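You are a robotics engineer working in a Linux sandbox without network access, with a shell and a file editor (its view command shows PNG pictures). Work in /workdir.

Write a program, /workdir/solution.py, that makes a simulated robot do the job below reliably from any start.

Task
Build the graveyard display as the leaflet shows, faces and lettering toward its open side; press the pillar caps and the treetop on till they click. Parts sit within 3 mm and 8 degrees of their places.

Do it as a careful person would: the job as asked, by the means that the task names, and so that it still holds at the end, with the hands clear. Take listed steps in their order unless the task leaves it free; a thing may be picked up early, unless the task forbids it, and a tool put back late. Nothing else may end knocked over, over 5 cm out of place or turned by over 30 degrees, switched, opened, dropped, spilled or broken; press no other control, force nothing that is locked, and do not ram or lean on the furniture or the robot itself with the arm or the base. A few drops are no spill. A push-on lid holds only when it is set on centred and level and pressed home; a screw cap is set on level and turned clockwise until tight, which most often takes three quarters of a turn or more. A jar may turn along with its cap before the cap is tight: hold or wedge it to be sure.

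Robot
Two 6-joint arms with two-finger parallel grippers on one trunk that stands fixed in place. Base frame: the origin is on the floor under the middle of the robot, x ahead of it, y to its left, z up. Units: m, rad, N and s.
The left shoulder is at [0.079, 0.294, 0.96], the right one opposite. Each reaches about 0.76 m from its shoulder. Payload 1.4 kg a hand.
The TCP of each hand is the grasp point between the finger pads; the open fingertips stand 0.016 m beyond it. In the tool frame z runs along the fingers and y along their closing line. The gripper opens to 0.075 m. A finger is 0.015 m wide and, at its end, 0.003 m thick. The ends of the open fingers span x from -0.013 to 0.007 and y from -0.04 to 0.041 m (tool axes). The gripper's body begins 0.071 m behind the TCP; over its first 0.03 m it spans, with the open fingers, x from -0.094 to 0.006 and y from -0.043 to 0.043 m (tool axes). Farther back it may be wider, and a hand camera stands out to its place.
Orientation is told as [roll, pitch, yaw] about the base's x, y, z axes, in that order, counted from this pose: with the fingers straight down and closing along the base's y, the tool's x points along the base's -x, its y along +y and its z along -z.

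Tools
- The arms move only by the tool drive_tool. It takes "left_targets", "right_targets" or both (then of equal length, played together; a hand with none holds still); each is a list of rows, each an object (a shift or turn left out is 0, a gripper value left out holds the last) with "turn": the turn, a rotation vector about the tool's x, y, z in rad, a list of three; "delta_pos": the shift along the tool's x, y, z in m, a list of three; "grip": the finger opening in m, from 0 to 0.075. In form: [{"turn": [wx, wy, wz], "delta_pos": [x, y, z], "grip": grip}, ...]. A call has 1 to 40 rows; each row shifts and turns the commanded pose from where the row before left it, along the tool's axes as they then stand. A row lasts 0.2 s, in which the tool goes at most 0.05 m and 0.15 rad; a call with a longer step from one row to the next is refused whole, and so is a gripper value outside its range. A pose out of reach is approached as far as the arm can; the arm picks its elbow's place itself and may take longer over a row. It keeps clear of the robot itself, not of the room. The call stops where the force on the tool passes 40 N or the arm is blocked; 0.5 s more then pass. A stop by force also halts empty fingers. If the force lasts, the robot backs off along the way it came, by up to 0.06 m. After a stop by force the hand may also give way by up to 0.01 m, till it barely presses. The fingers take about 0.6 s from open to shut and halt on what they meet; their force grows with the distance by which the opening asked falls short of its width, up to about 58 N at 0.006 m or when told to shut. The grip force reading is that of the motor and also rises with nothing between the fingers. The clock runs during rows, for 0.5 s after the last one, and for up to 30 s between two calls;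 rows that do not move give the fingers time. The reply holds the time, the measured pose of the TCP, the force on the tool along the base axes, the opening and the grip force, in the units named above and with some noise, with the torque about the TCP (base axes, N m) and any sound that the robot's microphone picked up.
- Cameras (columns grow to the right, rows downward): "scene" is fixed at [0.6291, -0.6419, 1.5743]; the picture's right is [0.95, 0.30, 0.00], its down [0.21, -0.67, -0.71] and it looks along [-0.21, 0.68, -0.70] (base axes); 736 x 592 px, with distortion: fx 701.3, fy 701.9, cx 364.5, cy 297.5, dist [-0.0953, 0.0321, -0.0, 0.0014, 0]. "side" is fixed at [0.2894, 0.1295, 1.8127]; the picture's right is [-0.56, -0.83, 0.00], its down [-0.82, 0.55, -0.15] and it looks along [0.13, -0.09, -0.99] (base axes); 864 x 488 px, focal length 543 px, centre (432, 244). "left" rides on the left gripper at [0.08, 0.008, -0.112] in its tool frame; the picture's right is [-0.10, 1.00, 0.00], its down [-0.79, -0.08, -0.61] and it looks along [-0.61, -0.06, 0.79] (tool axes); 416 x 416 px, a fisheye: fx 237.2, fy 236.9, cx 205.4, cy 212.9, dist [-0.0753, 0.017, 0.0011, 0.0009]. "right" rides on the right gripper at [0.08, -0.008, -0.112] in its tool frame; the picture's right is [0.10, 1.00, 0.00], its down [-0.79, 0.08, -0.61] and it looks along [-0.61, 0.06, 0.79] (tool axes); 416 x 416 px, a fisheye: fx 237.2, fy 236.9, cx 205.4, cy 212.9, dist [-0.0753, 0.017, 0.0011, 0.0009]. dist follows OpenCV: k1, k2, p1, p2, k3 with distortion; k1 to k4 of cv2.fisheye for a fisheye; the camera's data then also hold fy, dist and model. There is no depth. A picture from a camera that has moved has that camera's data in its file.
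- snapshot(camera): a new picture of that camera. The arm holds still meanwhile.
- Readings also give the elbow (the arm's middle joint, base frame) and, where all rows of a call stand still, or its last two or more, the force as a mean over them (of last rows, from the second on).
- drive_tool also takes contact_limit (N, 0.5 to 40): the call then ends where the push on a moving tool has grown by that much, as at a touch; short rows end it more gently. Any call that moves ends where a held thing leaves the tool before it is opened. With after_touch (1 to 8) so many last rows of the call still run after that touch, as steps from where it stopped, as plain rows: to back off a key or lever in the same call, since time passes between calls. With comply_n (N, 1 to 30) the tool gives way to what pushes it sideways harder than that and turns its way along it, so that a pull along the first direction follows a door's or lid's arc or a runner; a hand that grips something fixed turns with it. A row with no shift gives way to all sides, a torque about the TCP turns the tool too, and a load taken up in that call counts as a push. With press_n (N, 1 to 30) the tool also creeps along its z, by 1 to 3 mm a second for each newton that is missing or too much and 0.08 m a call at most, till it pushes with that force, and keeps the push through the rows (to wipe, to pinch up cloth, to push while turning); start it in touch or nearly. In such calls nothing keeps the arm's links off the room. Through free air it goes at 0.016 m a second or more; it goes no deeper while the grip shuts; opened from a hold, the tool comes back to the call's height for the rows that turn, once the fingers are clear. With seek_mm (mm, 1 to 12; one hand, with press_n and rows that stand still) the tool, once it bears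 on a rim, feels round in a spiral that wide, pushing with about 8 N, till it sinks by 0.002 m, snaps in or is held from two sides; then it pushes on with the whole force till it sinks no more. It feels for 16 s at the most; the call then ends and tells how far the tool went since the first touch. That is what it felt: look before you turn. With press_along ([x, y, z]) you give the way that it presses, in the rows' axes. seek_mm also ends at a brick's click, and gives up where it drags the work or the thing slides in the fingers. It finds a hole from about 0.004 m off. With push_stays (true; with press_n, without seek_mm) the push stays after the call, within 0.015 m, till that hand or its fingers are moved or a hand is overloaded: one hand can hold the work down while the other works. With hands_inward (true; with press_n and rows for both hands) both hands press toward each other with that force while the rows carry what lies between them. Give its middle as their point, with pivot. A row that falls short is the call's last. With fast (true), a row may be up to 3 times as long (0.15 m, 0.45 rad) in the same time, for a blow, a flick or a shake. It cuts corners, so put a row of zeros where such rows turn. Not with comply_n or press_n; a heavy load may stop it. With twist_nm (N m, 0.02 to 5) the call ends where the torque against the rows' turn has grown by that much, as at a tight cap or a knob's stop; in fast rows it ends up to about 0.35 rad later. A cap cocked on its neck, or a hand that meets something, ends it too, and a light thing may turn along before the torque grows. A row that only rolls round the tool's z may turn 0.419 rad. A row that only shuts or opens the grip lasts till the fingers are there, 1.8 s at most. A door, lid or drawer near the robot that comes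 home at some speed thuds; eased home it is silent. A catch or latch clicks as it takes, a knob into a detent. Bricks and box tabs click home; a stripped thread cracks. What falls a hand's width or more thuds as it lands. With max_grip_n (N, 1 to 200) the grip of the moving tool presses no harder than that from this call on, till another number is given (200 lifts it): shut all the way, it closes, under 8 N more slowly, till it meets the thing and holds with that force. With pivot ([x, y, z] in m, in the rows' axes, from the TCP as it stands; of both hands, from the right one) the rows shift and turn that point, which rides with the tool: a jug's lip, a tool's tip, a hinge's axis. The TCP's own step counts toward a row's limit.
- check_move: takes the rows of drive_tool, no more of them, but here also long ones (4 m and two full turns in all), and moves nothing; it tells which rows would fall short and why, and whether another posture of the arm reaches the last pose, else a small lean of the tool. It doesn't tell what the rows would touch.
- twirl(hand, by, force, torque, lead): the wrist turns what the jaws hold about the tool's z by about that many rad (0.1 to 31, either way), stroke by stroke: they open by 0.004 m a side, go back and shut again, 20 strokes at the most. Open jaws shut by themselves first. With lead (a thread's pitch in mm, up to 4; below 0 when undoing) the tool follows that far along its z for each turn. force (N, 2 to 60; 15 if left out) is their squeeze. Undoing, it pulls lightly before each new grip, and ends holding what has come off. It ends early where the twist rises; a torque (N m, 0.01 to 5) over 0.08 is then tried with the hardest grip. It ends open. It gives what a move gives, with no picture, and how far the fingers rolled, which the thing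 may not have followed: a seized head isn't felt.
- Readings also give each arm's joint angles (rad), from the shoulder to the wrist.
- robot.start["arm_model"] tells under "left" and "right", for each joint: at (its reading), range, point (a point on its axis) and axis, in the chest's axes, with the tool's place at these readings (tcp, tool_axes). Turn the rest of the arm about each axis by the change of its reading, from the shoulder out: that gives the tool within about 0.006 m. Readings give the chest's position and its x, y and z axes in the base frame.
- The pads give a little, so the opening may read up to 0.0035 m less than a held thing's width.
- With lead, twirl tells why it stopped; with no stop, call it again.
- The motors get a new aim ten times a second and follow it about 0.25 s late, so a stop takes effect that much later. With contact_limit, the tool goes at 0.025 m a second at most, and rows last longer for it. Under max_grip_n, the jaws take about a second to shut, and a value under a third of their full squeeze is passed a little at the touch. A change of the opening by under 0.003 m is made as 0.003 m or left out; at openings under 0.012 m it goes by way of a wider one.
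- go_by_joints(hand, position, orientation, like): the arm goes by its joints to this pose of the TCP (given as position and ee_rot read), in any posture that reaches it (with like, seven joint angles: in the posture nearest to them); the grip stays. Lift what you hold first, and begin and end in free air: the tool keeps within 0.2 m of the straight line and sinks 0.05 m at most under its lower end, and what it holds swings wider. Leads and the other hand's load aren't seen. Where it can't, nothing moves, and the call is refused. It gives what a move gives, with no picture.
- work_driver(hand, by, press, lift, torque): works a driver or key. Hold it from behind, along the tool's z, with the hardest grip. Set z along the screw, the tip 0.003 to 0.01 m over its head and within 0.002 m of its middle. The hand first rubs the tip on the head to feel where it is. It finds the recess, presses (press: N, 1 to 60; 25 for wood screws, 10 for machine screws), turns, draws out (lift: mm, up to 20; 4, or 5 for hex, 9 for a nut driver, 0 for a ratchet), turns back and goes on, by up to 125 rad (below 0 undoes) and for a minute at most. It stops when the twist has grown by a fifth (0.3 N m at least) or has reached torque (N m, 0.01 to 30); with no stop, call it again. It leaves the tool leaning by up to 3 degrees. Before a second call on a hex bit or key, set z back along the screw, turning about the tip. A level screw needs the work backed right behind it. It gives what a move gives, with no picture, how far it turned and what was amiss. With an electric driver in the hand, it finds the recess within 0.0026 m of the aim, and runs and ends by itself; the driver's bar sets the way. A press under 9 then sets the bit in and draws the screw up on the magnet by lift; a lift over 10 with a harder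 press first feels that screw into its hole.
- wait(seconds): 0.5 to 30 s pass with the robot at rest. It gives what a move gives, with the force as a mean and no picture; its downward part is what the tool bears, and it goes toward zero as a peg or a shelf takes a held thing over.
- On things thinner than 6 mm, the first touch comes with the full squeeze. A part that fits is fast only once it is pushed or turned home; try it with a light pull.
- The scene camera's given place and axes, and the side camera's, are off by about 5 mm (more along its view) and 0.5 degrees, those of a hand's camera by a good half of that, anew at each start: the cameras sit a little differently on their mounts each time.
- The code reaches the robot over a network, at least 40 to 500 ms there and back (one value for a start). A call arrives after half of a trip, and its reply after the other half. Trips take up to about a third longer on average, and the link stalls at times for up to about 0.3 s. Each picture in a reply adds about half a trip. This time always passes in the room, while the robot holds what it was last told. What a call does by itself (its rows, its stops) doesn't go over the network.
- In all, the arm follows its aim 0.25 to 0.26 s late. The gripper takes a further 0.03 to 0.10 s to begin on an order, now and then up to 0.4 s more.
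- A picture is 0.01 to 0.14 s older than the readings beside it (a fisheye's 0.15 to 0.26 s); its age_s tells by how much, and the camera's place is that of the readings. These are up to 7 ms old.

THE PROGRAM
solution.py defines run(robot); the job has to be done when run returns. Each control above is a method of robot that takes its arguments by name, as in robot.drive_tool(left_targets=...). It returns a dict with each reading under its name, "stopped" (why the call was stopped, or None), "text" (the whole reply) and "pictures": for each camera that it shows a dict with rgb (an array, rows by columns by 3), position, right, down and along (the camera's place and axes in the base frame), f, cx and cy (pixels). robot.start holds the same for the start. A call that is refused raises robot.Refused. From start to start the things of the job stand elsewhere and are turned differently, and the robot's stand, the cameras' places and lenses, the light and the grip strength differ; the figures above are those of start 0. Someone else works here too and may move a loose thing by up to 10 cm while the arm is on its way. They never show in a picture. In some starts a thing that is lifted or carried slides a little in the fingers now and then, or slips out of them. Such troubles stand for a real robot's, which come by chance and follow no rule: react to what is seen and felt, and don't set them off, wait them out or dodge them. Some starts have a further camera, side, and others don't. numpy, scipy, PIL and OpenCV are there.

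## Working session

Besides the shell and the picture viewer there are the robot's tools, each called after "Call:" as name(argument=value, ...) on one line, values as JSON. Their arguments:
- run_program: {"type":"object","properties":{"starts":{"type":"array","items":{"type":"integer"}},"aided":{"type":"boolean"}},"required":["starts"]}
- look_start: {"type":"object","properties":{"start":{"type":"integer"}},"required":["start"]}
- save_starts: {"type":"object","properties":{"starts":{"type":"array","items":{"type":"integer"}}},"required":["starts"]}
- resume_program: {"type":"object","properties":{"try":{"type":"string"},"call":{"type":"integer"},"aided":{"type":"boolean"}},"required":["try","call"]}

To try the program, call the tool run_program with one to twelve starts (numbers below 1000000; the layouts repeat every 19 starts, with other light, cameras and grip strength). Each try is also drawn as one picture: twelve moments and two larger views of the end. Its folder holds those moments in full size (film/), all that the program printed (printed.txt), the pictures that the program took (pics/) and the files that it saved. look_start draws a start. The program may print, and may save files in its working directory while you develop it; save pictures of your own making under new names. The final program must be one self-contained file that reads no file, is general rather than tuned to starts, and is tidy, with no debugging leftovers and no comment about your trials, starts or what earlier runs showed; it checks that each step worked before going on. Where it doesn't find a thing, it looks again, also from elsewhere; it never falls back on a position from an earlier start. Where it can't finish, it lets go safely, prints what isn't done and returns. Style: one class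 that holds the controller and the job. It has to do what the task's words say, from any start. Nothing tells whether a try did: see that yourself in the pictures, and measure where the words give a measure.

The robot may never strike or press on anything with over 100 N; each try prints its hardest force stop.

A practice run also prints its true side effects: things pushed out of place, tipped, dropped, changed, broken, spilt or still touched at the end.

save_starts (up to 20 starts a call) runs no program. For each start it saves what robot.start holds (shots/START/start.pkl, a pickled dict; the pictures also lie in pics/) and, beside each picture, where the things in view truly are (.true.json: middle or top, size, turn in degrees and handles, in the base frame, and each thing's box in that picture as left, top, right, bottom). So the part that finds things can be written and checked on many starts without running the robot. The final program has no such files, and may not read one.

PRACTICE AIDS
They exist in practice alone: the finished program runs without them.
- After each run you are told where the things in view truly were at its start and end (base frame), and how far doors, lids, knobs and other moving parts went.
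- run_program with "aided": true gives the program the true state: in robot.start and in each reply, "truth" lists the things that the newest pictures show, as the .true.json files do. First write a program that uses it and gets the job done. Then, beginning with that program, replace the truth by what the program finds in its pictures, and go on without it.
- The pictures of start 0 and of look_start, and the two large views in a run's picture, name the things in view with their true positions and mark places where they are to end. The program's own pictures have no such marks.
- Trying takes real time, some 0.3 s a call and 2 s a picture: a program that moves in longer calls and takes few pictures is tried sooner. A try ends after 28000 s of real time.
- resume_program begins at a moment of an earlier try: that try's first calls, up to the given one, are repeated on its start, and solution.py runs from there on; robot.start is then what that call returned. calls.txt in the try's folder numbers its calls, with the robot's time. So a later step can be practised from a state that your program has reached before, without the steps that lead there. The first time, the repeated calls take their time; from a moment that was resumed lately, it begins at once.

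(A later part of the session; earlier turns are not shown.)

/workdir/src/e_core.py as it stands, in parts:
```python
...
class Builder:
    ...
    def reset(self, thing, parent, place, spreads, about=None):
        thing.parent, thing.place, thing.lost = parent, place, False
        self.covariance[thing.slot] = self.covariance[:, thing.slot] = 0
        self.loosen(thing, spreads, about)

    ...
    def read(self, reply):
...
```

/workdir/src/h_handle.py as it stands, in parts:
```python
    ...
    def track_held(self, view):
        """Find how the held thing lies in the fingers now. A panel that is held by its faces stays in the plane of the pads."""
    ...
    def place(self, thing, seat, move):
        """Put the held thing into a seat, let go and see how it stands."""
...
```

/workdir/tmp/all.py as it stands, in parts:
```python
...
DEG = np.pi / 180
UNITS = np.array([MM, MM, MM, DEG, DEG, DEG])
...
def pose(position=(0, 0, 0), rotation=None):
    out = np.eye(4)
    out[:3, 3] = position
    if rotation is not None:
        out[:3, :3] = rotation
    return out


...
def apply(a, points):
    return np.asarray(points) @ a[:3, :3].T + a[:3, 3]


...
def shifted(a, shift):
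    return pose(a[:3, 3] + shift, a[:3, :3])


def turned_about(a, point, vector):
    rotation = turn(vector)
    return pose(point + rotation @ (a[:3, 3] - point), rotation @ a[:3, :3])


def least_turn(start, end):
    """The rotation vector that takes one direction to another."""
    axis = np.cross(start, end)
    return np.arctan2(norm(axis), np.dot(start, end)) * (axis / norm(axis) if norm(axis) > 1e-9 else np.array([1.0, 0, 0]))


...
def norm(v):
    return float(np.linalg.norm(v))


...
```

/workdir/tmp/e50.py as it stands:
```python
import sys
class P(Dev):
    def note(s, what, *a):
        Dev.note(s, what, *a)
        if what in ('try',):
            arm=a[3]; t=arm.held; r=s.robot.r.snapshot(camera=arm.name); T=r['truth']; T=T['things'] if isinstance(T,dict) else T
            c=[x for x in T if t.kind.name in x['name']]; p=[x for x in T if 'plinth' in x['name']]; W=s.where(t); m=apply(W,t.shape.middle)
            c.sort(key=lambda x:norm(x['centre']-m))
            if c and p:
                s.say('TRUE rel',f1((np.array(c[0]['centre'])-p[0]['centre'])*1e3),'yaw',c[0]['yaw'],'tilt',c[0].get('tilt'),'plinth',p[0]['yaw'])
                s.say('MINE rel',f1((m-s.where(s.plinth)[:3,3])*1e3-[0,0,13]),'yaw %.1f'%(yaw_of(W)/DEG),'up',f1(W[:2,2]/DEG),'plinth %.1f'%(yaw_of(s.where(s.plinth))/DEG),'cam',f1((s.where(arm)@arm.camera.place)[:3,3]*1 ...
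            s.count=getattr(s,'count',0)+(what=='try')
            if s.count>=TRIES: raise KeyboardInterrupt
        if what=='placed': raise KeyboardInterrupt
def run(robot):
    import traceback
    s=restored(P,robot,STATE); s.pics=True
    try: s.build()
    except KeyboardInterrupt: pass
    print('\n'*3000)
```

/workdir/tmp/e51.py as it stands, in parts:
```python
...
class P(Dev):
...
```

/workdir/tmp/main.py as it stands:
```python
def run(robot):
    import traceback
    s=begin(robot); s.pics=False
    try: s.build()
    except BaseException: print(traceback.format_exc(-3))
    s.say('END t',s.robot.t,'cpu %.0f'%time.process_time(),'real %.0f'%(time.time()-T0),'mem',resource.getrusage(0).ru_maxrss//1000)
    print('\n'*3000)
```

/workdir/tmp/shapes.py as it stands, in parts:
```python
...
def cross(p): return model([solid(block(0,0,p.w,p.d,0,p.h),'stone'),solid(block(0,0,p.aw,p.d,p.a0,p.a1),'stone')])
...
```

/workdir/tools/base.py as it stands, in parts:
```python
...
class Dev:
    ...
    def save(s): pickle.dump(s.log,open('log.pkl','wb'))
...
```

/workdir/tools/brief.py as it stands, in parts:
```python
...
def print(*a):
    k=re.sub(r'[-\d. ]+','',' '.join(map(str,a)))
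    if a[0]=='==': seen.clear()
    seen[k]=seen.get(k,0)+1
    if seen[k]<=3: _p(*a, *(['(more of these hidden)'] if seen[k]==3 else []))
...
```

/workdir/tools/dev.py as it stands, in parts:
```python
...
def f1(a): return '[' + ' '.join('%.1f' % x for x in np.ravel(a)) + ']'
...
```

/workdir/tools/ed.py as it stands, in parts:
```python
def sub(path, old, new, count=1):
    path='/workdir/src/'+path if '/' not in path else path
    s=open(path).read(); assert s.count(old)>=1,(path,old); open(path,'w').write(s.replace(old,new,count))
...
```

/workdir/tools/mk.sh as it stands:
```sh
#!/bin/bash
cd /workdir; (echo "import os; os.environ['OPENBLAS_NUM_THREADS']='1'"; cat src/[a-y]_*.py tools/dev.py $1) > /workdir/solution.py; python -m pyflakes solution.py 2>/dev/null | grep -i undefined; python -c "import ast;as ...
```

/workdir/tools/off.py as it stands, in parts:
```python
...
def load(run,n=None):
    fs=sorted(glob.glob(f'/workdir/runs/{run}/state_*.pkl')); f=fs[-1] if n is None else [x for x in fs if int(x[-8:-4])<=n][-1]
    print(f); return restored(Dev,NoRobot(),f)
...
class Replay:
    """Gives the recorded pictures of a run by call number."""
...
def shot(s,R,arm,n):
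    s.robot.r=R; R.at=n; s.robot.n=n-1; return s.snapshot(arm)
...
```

Call:
resume_program(try="087_start1014", call=162, aided=true)

```text
start 1014: the program ran to its end; ended at 512 s after 57 calls; force stops 0; side effects: yard cross is still touched; picture: runs/093_start1014/film.png
truly, at the start (base frame, m): display plinth middle [0.609, 0.001, 0.753], turned -40.0 degrees; stone pillar middle [0.35, 0.056, 0.772], turned 129.0 degrees; stone pillar middle [0.537, 0.31, 0.772], turned -75.0 degrees; stone pillar middle [0.496, -0.08, 0.772], turned -39.0 degrees; stone pillar middle [0.377, 0.106, 0.772], turned 14.0 degrees; fence panel middle [0.516, 0.17, 0.766], turned -45.0 degrees; fence panel middle [0.489, 0.143, 0.766], turned -45.0 degrees; fence panel middle [0.462, 0.116, 0.766], turned -45.0 degrees; headstone middle [0.564, 0.166, 0.767], turned 112.0 degrees; stone cross middle [0.771, -0.135, 0.773], turned -45.0 degrees; tree trunk middle [0.81, -0.173, 0.78], turned -45.0 degrees; moss mound middle [0.427, -0.088, 0.753], turned -79.0 degrees; orange model pumpkin middle [0.559, -0.238, 0.755], turned 52.0 degrees; yellow model pumpkin middle [0.621, -0.224, 0.752], turned 99.0 degrees; model ghost middle [0.448, 0.022, 0.76], turned 160.0 degrees; tiny doll middle [0.581, -0.189, 0.762], turned 88.0 degrees
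truly, at the end (base frame, m): display plinth middle [0.487, -0.082, 0.753], turned -41.0 degrees; stone pillar middle [0.35, 0.056, 0.772], turned 129.0 degrees; stone pillar middle [0.537, 0.31, 0.772], turned -75.0 degrees; stone pillar middle [0.289, 0.056, 0.772], turned -30.0 degrees; stone pillar middle [0.377, 0.106, 0.772], turned 14.0 degrees; fence panel middle [0.516, 0.17, 0.766], turned -45.0 degrees; fence panel middle [0.489, 0.143, 0.766], turned -45.0 degrees; fence panel middle [0.462, 0.116, 0.766], turned -45.0 degrees; headstone middle [0.564, 0.166, 0.767], turned 112.0 degrees; stone cross middle [0.548, -0.079, 0.785], turned -42.0 degrees; tree trunk middle [0.81, -0.173, 0.78], turned -45.0 degrees; moss mound middle [0.494, -0.082, 0.757], turned 139.0 degrees; orange model pumpkin middle [0.515, -0.114, 0.771], turned -93.0 degrees; yellow model pumpkin middle [0.433, -0.09, 0.768], turned 138.0 degrees; model ghost middle [0.328, 0.099, 0.76], turned 1.0 degrees; tiny doll middle [0.581, -0.189, 0.762], turned 88.0 degrees
```

```bash
cd /workdir; grep -v '^$' $(ls -d runs/09*_start1014 | tail -1)/printed.txt | sed 's/  */ /g' | cut -c1-160 | head -50
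```

```text
162 PLAN t0 cpu2 cross [773.7 -138.1] right cost 9.7 to cross tilts 69 68 w12 z54 lean True
164 cross q0.12 s1.8 b0.11 err[1.6 -0.8 -0.2]
166 landed [-0.0 -0.6 0.9 0.0 -0.3 0.1] [-2.9 -0.2 0.7]
167 grip 11.8 of 12.0, 16.0 N
169 pull 2.50 11.50 13.10 [8.1 1.5 33.4 0.6 -3.5 0.2]
172 cross q0.07 s1.5 b1.00 err[1.5 -2.5 0.2] held [53.8 -0.0 31.4]
174 plinth q0.13 s2.3 b0.59 
174 cross q0.14 s3.4 b1.00 err[1.1 -0.0 0.5] held [53.7 0.4 29.9]
176 hover [-0.5 -0.4 6.8] aside [0.0 0.0] F 0.71
177 cross q0.16 s1.6 b1.00 err[-0.8 -0.6 -0.3] held [54.8 0.5 27.2]
179 hover [0.1 -0.1 0.4] aside [0.0 0.0] F 0.7
180 try [4.1 1.9 -0.8] aside [0.0 0.0] F 2.3
180 TRUE rel [61.0 4.0 32.0] yaw -41.0 tilt 8 plinth -41.0
180 MINE rel [60.1 2.7 30.9] yaw -41.2 up [-1.2 -0.3] plinth -41.2 cam [-90.2 -111.6 -19.8]
183 hover [-1.8 0.1 0.1] aside [-0.5 -0.5] F 0.9
184 try [2.7 1.4 -0.5] aside [-0.5 -0.5] F 0.8
184 TRUE rel [60.0 3.0 32.0] yaw -41.0 tilt 8 plinth -41.0
184 MINE rel [58.8 2.2 31.3] yaw -41.2 up [-0.9 -0.2] plinth -41.2 cam [-90.5 -111.5 -19.3]
187 hover [1.5 0.4 0.4] aside [0.5 0.8] F 0.8
188 try [4.9 1.6 -0.7] aside [0.5 0.8] F 2.1
188 TRUE rel [61.0 3.0 32.0] yaw -41.0 tilt 8 plinth -41.0
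188 MINE rel [60.8 2.3 31.0] yaw -41.2 up [-1.4 -0.3] plinth -41.2 cam [-90.3 -111.4 -20.3]
191 hover [-0.3 -0.1 0.3] aside [-0.5 -0.8] F 0.9
192 try [3.6 0.4 -0.6] aside [-0.5 -0.8] F 1.6
192 TRUE rel [60.0 2.0 32.0] yaw -41.0 tilt 8 plinth -41.0
192 MINE rel [59.6 1.2 31.2] yaw -41.3 up [-1.2 -0.4] plinth -41.2 cam [-90.5 -111.3 -20.0]
195 hover [-1.7 -1.7 -0.8] aside [-0.8 -1.2] F 0.6
196 try [2.0 0.1 -0.9] aside [-0.8 -1.2] F 2.3
196 TRUE rel [59.0 2.0 32.0] yaw -41.0 tilt 8 plinth -41.0
196 MINE rel [58.1 0.8 30.8] yaw -40.9 up [-0.9 -0.4] plinth -41.2 cam [-89.9 -111.9 -19.7]
199 hover [0.5 1.2 7.1] aside [0.5 1.2] F 0.83
200 cross q0.18 s2.1 b1.00 err[-1.0 -1.0 -0.2] held [54.7 0.5 26.9]
202 hover [-0.4 1.3 0.4] aside [0.2 1.0] F 1.2
203 try [4.0 1.6 -0.9] aside [0.2 1.0] F 1.0
203 TRUE rel [61.0 3.0 32.0] yaw -42.0 tilt 8 plinth -41.0
203 MINE rel [60.1 2.4 30.9] yaw -41.3 up [-0.9 -0.2] plinth -41.2 cam [-90.5 -110.8 -21.9]
206 hover [1.1 0.9 -0.1] aside [0.5 1.0] F 0.5
207 try [4.4 2.0 -0.6] aside [0.5 1.0] F 0.8
207 TRUE rel [62.0 4.0 32.0] yaw -42.0 tilt 8 plinth -41.0
207 MINE rel [60.7 2.7 31.1] yaw -41.3 up [-0.8 -0.4] plinth -41.2 cam [-90.6 -110.7 -22.1]
210 hover [-0.7 0.5 -0.2] aside [-0.2 0.2] F 0.8
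211 try [4.6 0.8 -0.9] aside [-0.2 0.2] F 2.3
211 TRUE rel [61.0 3.0 32.0] yaw -42.0 tilt 9 plinth -41.0
211 MINE rel [60.6 1.5 30.8] yaw -41.4 up [-1.2 -0.4] plinth -41.2 cam [-90.5 -110.6 -22.6]
```

```bash
cd /workdir && grep -n "def model_spread" -A22 src/*.py | cut -d- -f2- | cut -c1-170; ls runs/093_start1014/*.png runs/092_start1013/*.png; cat > tmp/t405.py <<'E'
exec(open('/workdir/tools/off.py').read())
for run,n,h in (('087_start1013',373,.054),('087_start1013',448,.054),('091_start1014',174,.0535)):
    s=load(run,n); a=s.arms[1]; t=a.held
    print('pinch',f1(a.pinch*1e3),'axis point',f1(apply(t.place,(0,0,h))*1e3),'foot',f1(t.place[:3,3]*1e3),'tilt %.1f'%np.degrees(np.arctan2(-t.place[0,2],-t.place[2,2])),'sd',f1(np.sqrt(np.diag(s.covariance[t.slot,t.slot]))/UNITS))
E
python tmp/t405.py
```

```text
src/c_vision.py:262:def model_spread(thing, place):
263-    """Covariance of the error that a thing's imperfect model leaves in its fitted pose."""
264-    middle = apply(place, thing.shape.middle)
265-    rough, radius = thing.kind.rough, thing.shape.radius
266-    spread = np.diag([(0.8 * rough) ** 2] * 3 + [(2 * rough / radius) ** 2] * 3)
267-    spread[:3, :3] += np.outer(middle, middle) * (3 * rough / radius) ** 2
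268-    if thing.kind.turns == ROUND:
269-        spread[3:, 3:] += np.outer(place[:3, 2], place[:3, 2]) * 100
270-    if thing.kind.name == "fence":
271-        near_post = min(apply(place, [(-0.06, 0, 0.022), (0.06, 0, 0.022)]), key=norm)
272-        edge_on = np.exp(-(place[:3, 1] @ middle / norm(middle) / 0.3) ** 2)
273-        swing = lever(middle - near_post)[:, 3:] @ place[:3, 1] * 0.3 * edge_on
274-        spread += np.outer(swing, swing)
275-    back = lever(place[:3, 3] - middle)
276-    return back @ spread @ back.T
277-
278-
279-def about_middle(shape, place, spreads):
280-    """Covariance of a shape's pose if it may shift by so many mm and turn about its middle by so many degrees."""
281-    back = lever(-place[:3, :3] @ shape.middle)
282-    return back @ np.diag((spreads * UNITS) ** 2) @ back.T
283-
284-
runs/092_start1013/375_plinth.png
runs/092_start1013/375_trunk.png
runs/092_start1013/378_plinth.png
runs/092_start1013/378_trunk.png
runs/092_start1013/film.png
runs/093_start1014/164_cross.png
runs/093_start1014/172_cross.png
runs/093_start1014/174_cross.png
runs/093_start1014/174_plinth.png
runs/093_start1014/177_cross.png
runs/093_start1014/200_cross.png
runs/093_start1014/film.png
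/workdir/runs/087_start1013/state_0373.pkl
pinch [0.4 -0.0 10.7] axis point [-2.3 0.1 11.4] foot [40.6 -0.5 44.1] tilt 52.7 sd [0.9 0.4 1.7 0.7 1.1 0.7]
/workdir/runs/087_start1013/state_0447.pkl
pinch [0.4 -0.0 10.7] axis point [-4.2 0.2 15.5] foot [38.8 -0.6 48.1] tilt 52.8 sd [0.6 0.3 1.0 0.6 0.6 0.6]
/workdir/runs/091_start1014/state_0174.pkl
pinch [5.3 0.0 11.3] axis point [5.2 0.1 11.6] foot [56.6 0.6 26.6] tilt 73.8 sd [0.7 0.3 1.5 0.6 0.8 0.4]
```

```bash
cd /workdir && python - <<'E'
from PIL import Image
fs=['092_start1013/375_trunk.png','092_start1013/378_trunk.png','093_start1014/172_cross.png','093_start1014/174_cross.png','093_start1014/177_cross.png']
ims=[Image.open('runs/'+f).convert('RGB') for f in fs]; print([i.size for i in ims])
W=Image.new('RGB',(max(ims[0].width+ims[1].width,sum(i.width for i in ims[2:])),620))
x=0
for i in ims[:2]: W.paste(i,(x,0)); x+=i.width
x=0
for i in ims[2:]: W.paste(i,(x,310)); x+=i.width
W.save('tmp/a.png')
E
```

```text
[(372, 300), (369, 300), (597, 300), (585, 300), (585, 300)]
```

View /workdir/tmp/a.png

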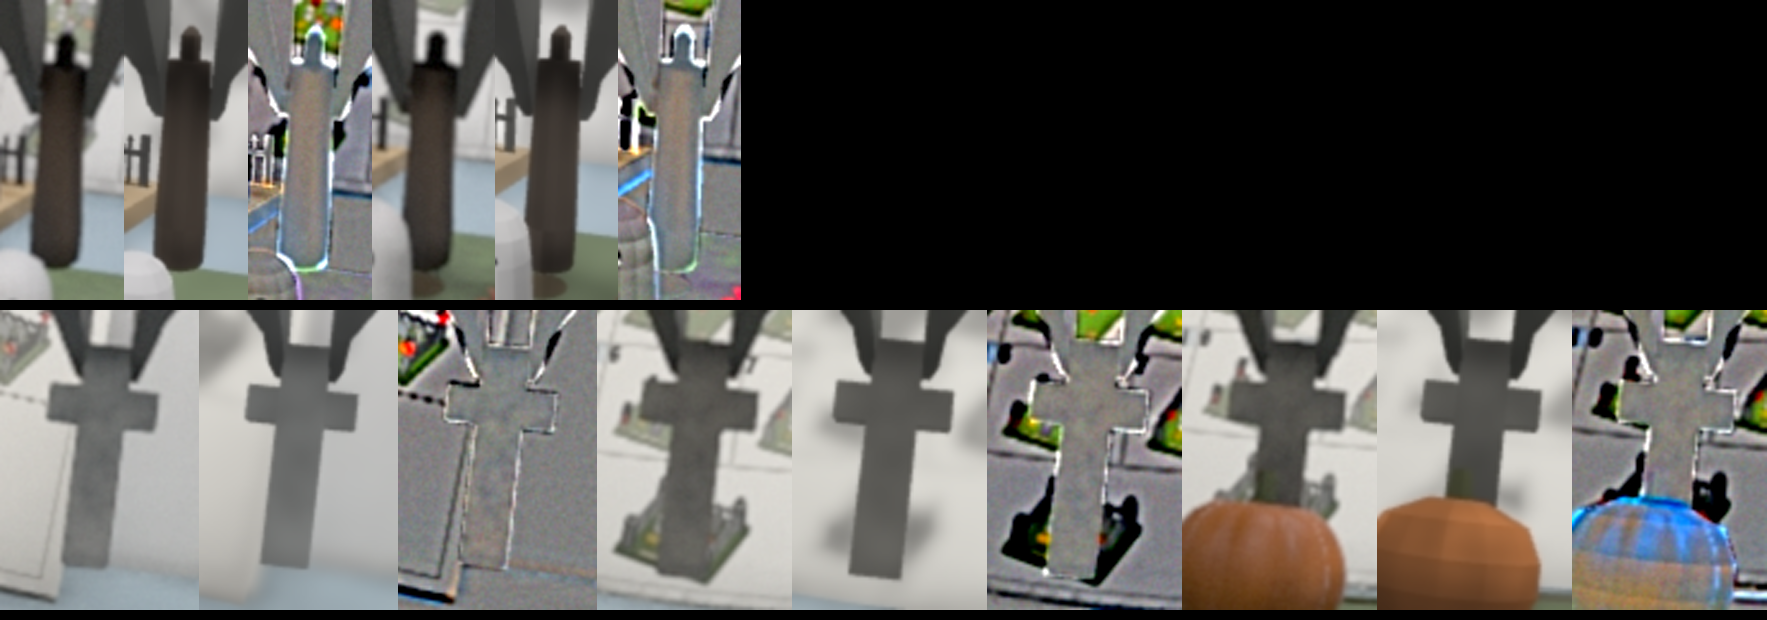

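```bash
cd /workdir && PYTHONPATH=tools python - <<'E'
from ed import *
sub('src/c_vision.py','''    if thing.kind.name == "fence":
        near_post''','''    if thing.kind.name in ("cross", "headstone", "trunk", "pillar"):
        sight = middle / norm(middle)
        nod = np.cross(sight, place[:3, 2]) * 8 * DEG * np.exp(-(place[:3, 2] @ sight / 0.35) ** 2)
        spread[3:, 3:] += np.outer(nod, nod)
    if thing.kind.name == "fence":
        near_post''')
sub('src/c_vision.py','''    """Covariance of the error that a thing's imperfect model leaves in its fitted pose."""''','''    """Covariance of the error that a thing's imperfect model leaves in its fitted pose.

    How a slender thing that is seen from the side leans toward the camera hardly shows, nor how a panel seen edge-on is turned."""''')
E
grep -n "roughness" -B3 -A6 src/c_vision.py | sed -n 1,40p | cut -c1-170
cat > tmp/t406.py <<'E'
exec(open('/workdir/tools/off.py').read())
os.chdir('/workdir/tmp/out')
import io,contextlib
for run,n,tilt,h,sp,shots in (('087_start1014',172,68,.0535,(1.5,.25,2.5,.7,4,.7),(172,)),('087_start1013',373,40,.054,(.3,.25,.3,.7,1,.7),(373,))):
    R=Replay(run)
    with contextlib.redirect_stdout(io.StringIO()): s=load(run,n)
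    s.pics=False; a=s.arms[1]; t=a.held
    y=t.place[:3,0]*np.sign(t.place[1,0]); P=t.place
    if t.kind.name=='cross': P=turned_about(P,a.pinch,least_turn(y,Y))
    now=np.arctan2(-P[0,2],-P[2,2]); P=turned_about(P,a.pinch,Y*(tilt*DEG-now)); P=shifted(P,a.pinch-apply(P,(0,0,h)))
    s.reset(t,a,P,sp,a.pinch)
    for k in range(4):
        with contextlib.redirect_stdout(io.StringIO()) as o: v=shot(s,R,a,n); s.track_held(v)
        print(run,'axis point',f1(apply(t.place,(0,0,h))*1e3),'foot',f1(t.place[:3,3]*1e3),'tilt %.1f'%np.degrees(np.arctan2(-t.place[0,2],-t.place[2,2])),'sd',f1(np.sqrt(np.diag(s.covariance[t.slot,t.slot]))/UNITS),o.getvalue().split(t.kind.name)[-1][:12])
E
python tmp/t406.py
```

```text
247-                continue
248-            normal, pull = pose_equations(lens, box, nearness, faces, palette, copy, index, body.place[:3, 3])
249-            trust = 0.05 / (1 + extra)
250:            keep = np.linalg.inv(np.eye(6) + 0.7 * trust * normal @ body.roughness(body.place))
251-            information = 0.35 * trust * (keep @ normal + normal @ keep.T)
252-            body.evidence = Record(place=body.place, information=information, pull=trust * keep @ pull)
253-            mean, firmness = body.prior
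254-            step = np.linalg.solve(information + firmness, body.evidence.pull + firmness @ difference(mean, body.place))
255-            limit = (1.5 + 1.5 * extra) * norm(body.place[:3, 3]) / lens.fx
256-            moved = norm(np.cross(step[:3], body.place[:3, 3])) / norm(body.place[:3, 3])
087_start1014 axis point [5.4 0.1 9.8] foot [55.6 1.0 28.3] tilt 69.7 sd [1.1 0.4 2.8 0.6 3.2 0.5]  q0.08 s2.1 
087_start1014 axis point [5.3 0.1 10.0] foot [55.6 1.1 28.3] tilt 70.0 sd [0.9 0.3 2.3 0.6 2.9 0.4]  q0.07 s1.5 
087_start1014 axis point [5.2 0.0 10.1] foot [55.5 1.2 28.3] tilt 70.2 sd [0.8 0.3 2.1 0.5 2.7 0.4]  q0.07 s1.3 
087_start1014 axis point [5.1 -0.0 10.2] foot [55.5 1.3 28.3] tilt 70.2 sd [0.8 0.3 1.9 0.5 2.5 0.4]  q0.07 s1.3 
087_start1013 axis point [0.5 0.1 10.7] foot [35.7 -0.3 51.7] tilt 40.7 sd [0.6 0.4 0.7 0.6 0.9 0.6]  q0.22 s1.3 
087_start1013 axis point [0.4 0.1 10.8] foot [35.9 -0.3 51.4] tilt 41.1 sd [0.6 0.3 0.6 0.5 0.9 0.6]  q0.22 s0.9 
087_start1013 axis point [0.3 0.2 10.8] foot [36.1 -0.3 51.3] tilt 41.4 sd [0.6 0.3 0.6 0.5 0.9 0.6]  q0.22 s0.9 
087_start1013 axis point [0.2 0.2 10.8] foot [36.2 -0.3 51.1] tilt 41.7 sd [0.6 0.3 0.7 0.5 0.8 0.6]  q0.22 s0.9 
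```

```bash
cd /workdir && (echo "STATE='/workdir/runs/087_start1014/state_0162.pkl'; TRIES=12"; cat tmp/e50.py | sed 's/if what==.placed.: raise/if what in("placed","trouble"): raise/') > tmp/e51.py; tools/mk.sh tmp/e51.py
```

```text
(no output)
```

Call:
resume_program(try="087_start1014", call=162, aided=true)

```text
start 1014: the program ran to its end; ended at 473 s after 31 calls; force stops 0; side effects: none; picture: runs/094_start1014/film.png
truly, at the start (base frame, m): display plinth middle [0.609, 0.001, 0.753], turned -40.0 degrees; stone pillar middle [0.35, 0.056, 0.772], turned 129.0 degrees; stone pillar middle [0.537, 0.31, 0.772], turned -75.0 degrees; stone pillar middle [0.496, -0.08, 0.772], turned -39.0 degrees; stone pillar middle [0.377, 0.106, 0.772], turned 14.0 degrees; fence panel middle [0.516, 0.17, 0.766], turned -45.0 degrees; fence panel middle [0.489, 0.143, 0.766], turned -45.0 degrees; fence panel middle [0.462, 0.116, 0.766], turned -45.0 degrees; headstone middle [0.564, 0.166, 0.767], turned 112.0 degrees; stone cross middle [0.771, -0.135, 0.773], turned -45.0 degrees; tree trunk middle [0.81, -0.173, 0.78], turned -45.0 degrees; moss mound middle [0.427, -0.088, 0.753], turned -79.0 degrees; orange model pumpkin middle [0.559, -0.238, 0.755], turned 52.0 degrees; yellow model pumpkin middle [0.621, -0.224, 0.752], turned 99.0 degrees; model ghost middle [0.448, 0.022, 0.76], turned 160.0 degrees; tiny doll middle [0.581, -0.189, 0.762], turned 88.0 degrees
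truly, at the end (base frame, m): display plinth middle [0.488, -0.082, 0.753], turned -41.0 degrees; stone pillar middle [0.35, 0.056, 0.772], turned 129.0 degrees; stone pillar middle [0.537, 0.31, 0.772], turned -75.0 degrees; stone pillar middle [0.289, 0.056, 0.772], turned -30.0 degrees; stone pillar middle [0.377, 0.106, 0.772], turned 14.0 degrees; fence panel middle [0.516, 0.17, 0.766], turned -45.0 degrees; fence panel middle [0.489, 0.143, 0.766], turned -45.0 degrees; fence panel middle [0.462, 0.116, 0.766], turned -45.0 degrees; headstone middle [0.564, 0.166, 0.767], turned 112.0 degrees; stone cross middle [0.544, -0.081, 0.773], turned -41.0 degrees; tree trunk middle [0.81, -0.173, 0.78], turned -45.0 degrees; moss mound middle [0.494, -0.081, 0.757], turned 139.0 degrees; orange model pumpkin middle [0.515, -0.113, 0.771], turned -92.0 degrees; yellow model pumpkin middle [0.433, -0.09, 0.768], turned 138.0 degrees; model ghost middle [0.328, 0.099, 0.76], turned 1.0 degrees; tiny doll middle [0.581, -0.189, 0.762], turned 88.0 degrees
```

```bash
cd /workdir; grep -v '^$' $(ls -d runs/09*_start1014 | tail -1)/printed.txt | sed 's/  */ /g' | cut -c1-160 | head -60
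```

```text
162 PLAN t0 cpu2 cross [773.7 -138.1] right cost 9.7 to cross tilts 69 68 w12 z54 lean True
164 cross q0.14 s1.2 b0.13 err[1.6 -0.8 -0.2]
166 landed [-0.1 -0.4 0.9 -0.2 -0.1 0.0] [-2.8 -0.2 0.7]
167 grip 11.8 of 12.0, 16.6 N
169 pull 2.50 11.50 13.20 [-1.3 1.2 6.0 0.3 0.2 0.5]
170 pull 3.20 11.50 13.50 [0.2 2.2 8.6 0.3 -0.0 0.5]
171 pull 3.90 11.50 13.30 [12.5 3.3 37.6 1.1 -5.2 0.5]
174 cross q0.06 s1.5 b1.00 err[2.2 -0.2 0.6] held [54.2 0.0 31.2]
176 plinth q0.14 s2.4 b0.59 
176 cross q0.12 s0.8 b1.00 err[1.1 1.2 0.0] held [54.7 0.6 28.9]
178 hover [0.6 0.1 7.4] aside [0.0 0.0] F 0.27
179 cross q0.16 s1.3 b1.00 err[-0.1 -0.3 -1.1] held [55.2 0.7 27.8]
181 hover [-1.2 0.2 0.4] aside [0.0 0.0] F -0.2
182 try [-0.4 0.9 -2.5] aside [0.0 0.0] F 2.3
182 TRUE rel [57.0 2.0 31.0] yaw -41.0 tilt 2 plinth -41.0
182 MINE rel [56.1 1.7 29.3] yaw -41.1 up [-0.4 -0.2] plinth -41.2 cam [-89.5 -111.4 -12.8]
185 hover [-1.1 0.3 -0.2] aside [-0.2 -0.5] F 0.7
186 try [0.2 -0.2 -5.8] aside [-0.2 -0.5] F 0.9
186 TRUE rel [57.0 1.0 27.0] yaw -41.0 tilt 2 plinth -41.0
186 MINE rel [56.7 0.7 25.9] yaw -41.1 up [-0.3 -0.1] plinth -41.2 cam [-89.9 -111.7 -12.0]
188 down [1.5 -0.1 -0.2] aside [-0.2 -0.5] F 2.8
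191 cross q0.22 s0.6 b-0.47 err[0.6 -0.1 -0.2]
191 PLACED cross [0.0 -0.0 0.0 0.0 0.0 -0.1] False
```

```bash
cd /workdir && cp -r src tmp/src_095 && tools/mk.sh tmp/main.py && python tools/dry.py 0 7 2>&1 | tail -4 | cut -c1-250
```

```text
The graveyard display is built.
fixed0 moves 22 drags 1 cpu 28 {} [('doll', 5), ('treetop', 10)]
The graveyard display is built.
fixed7 moves 29 drags 1 cpu 58 {} [('cross', 10), ('trunk', 11), ('left fence', 6), ('right fence', 6), ('back right cap', 5), ('treetop', 16), ('treetop', 9), ('treetop', 5)]
```

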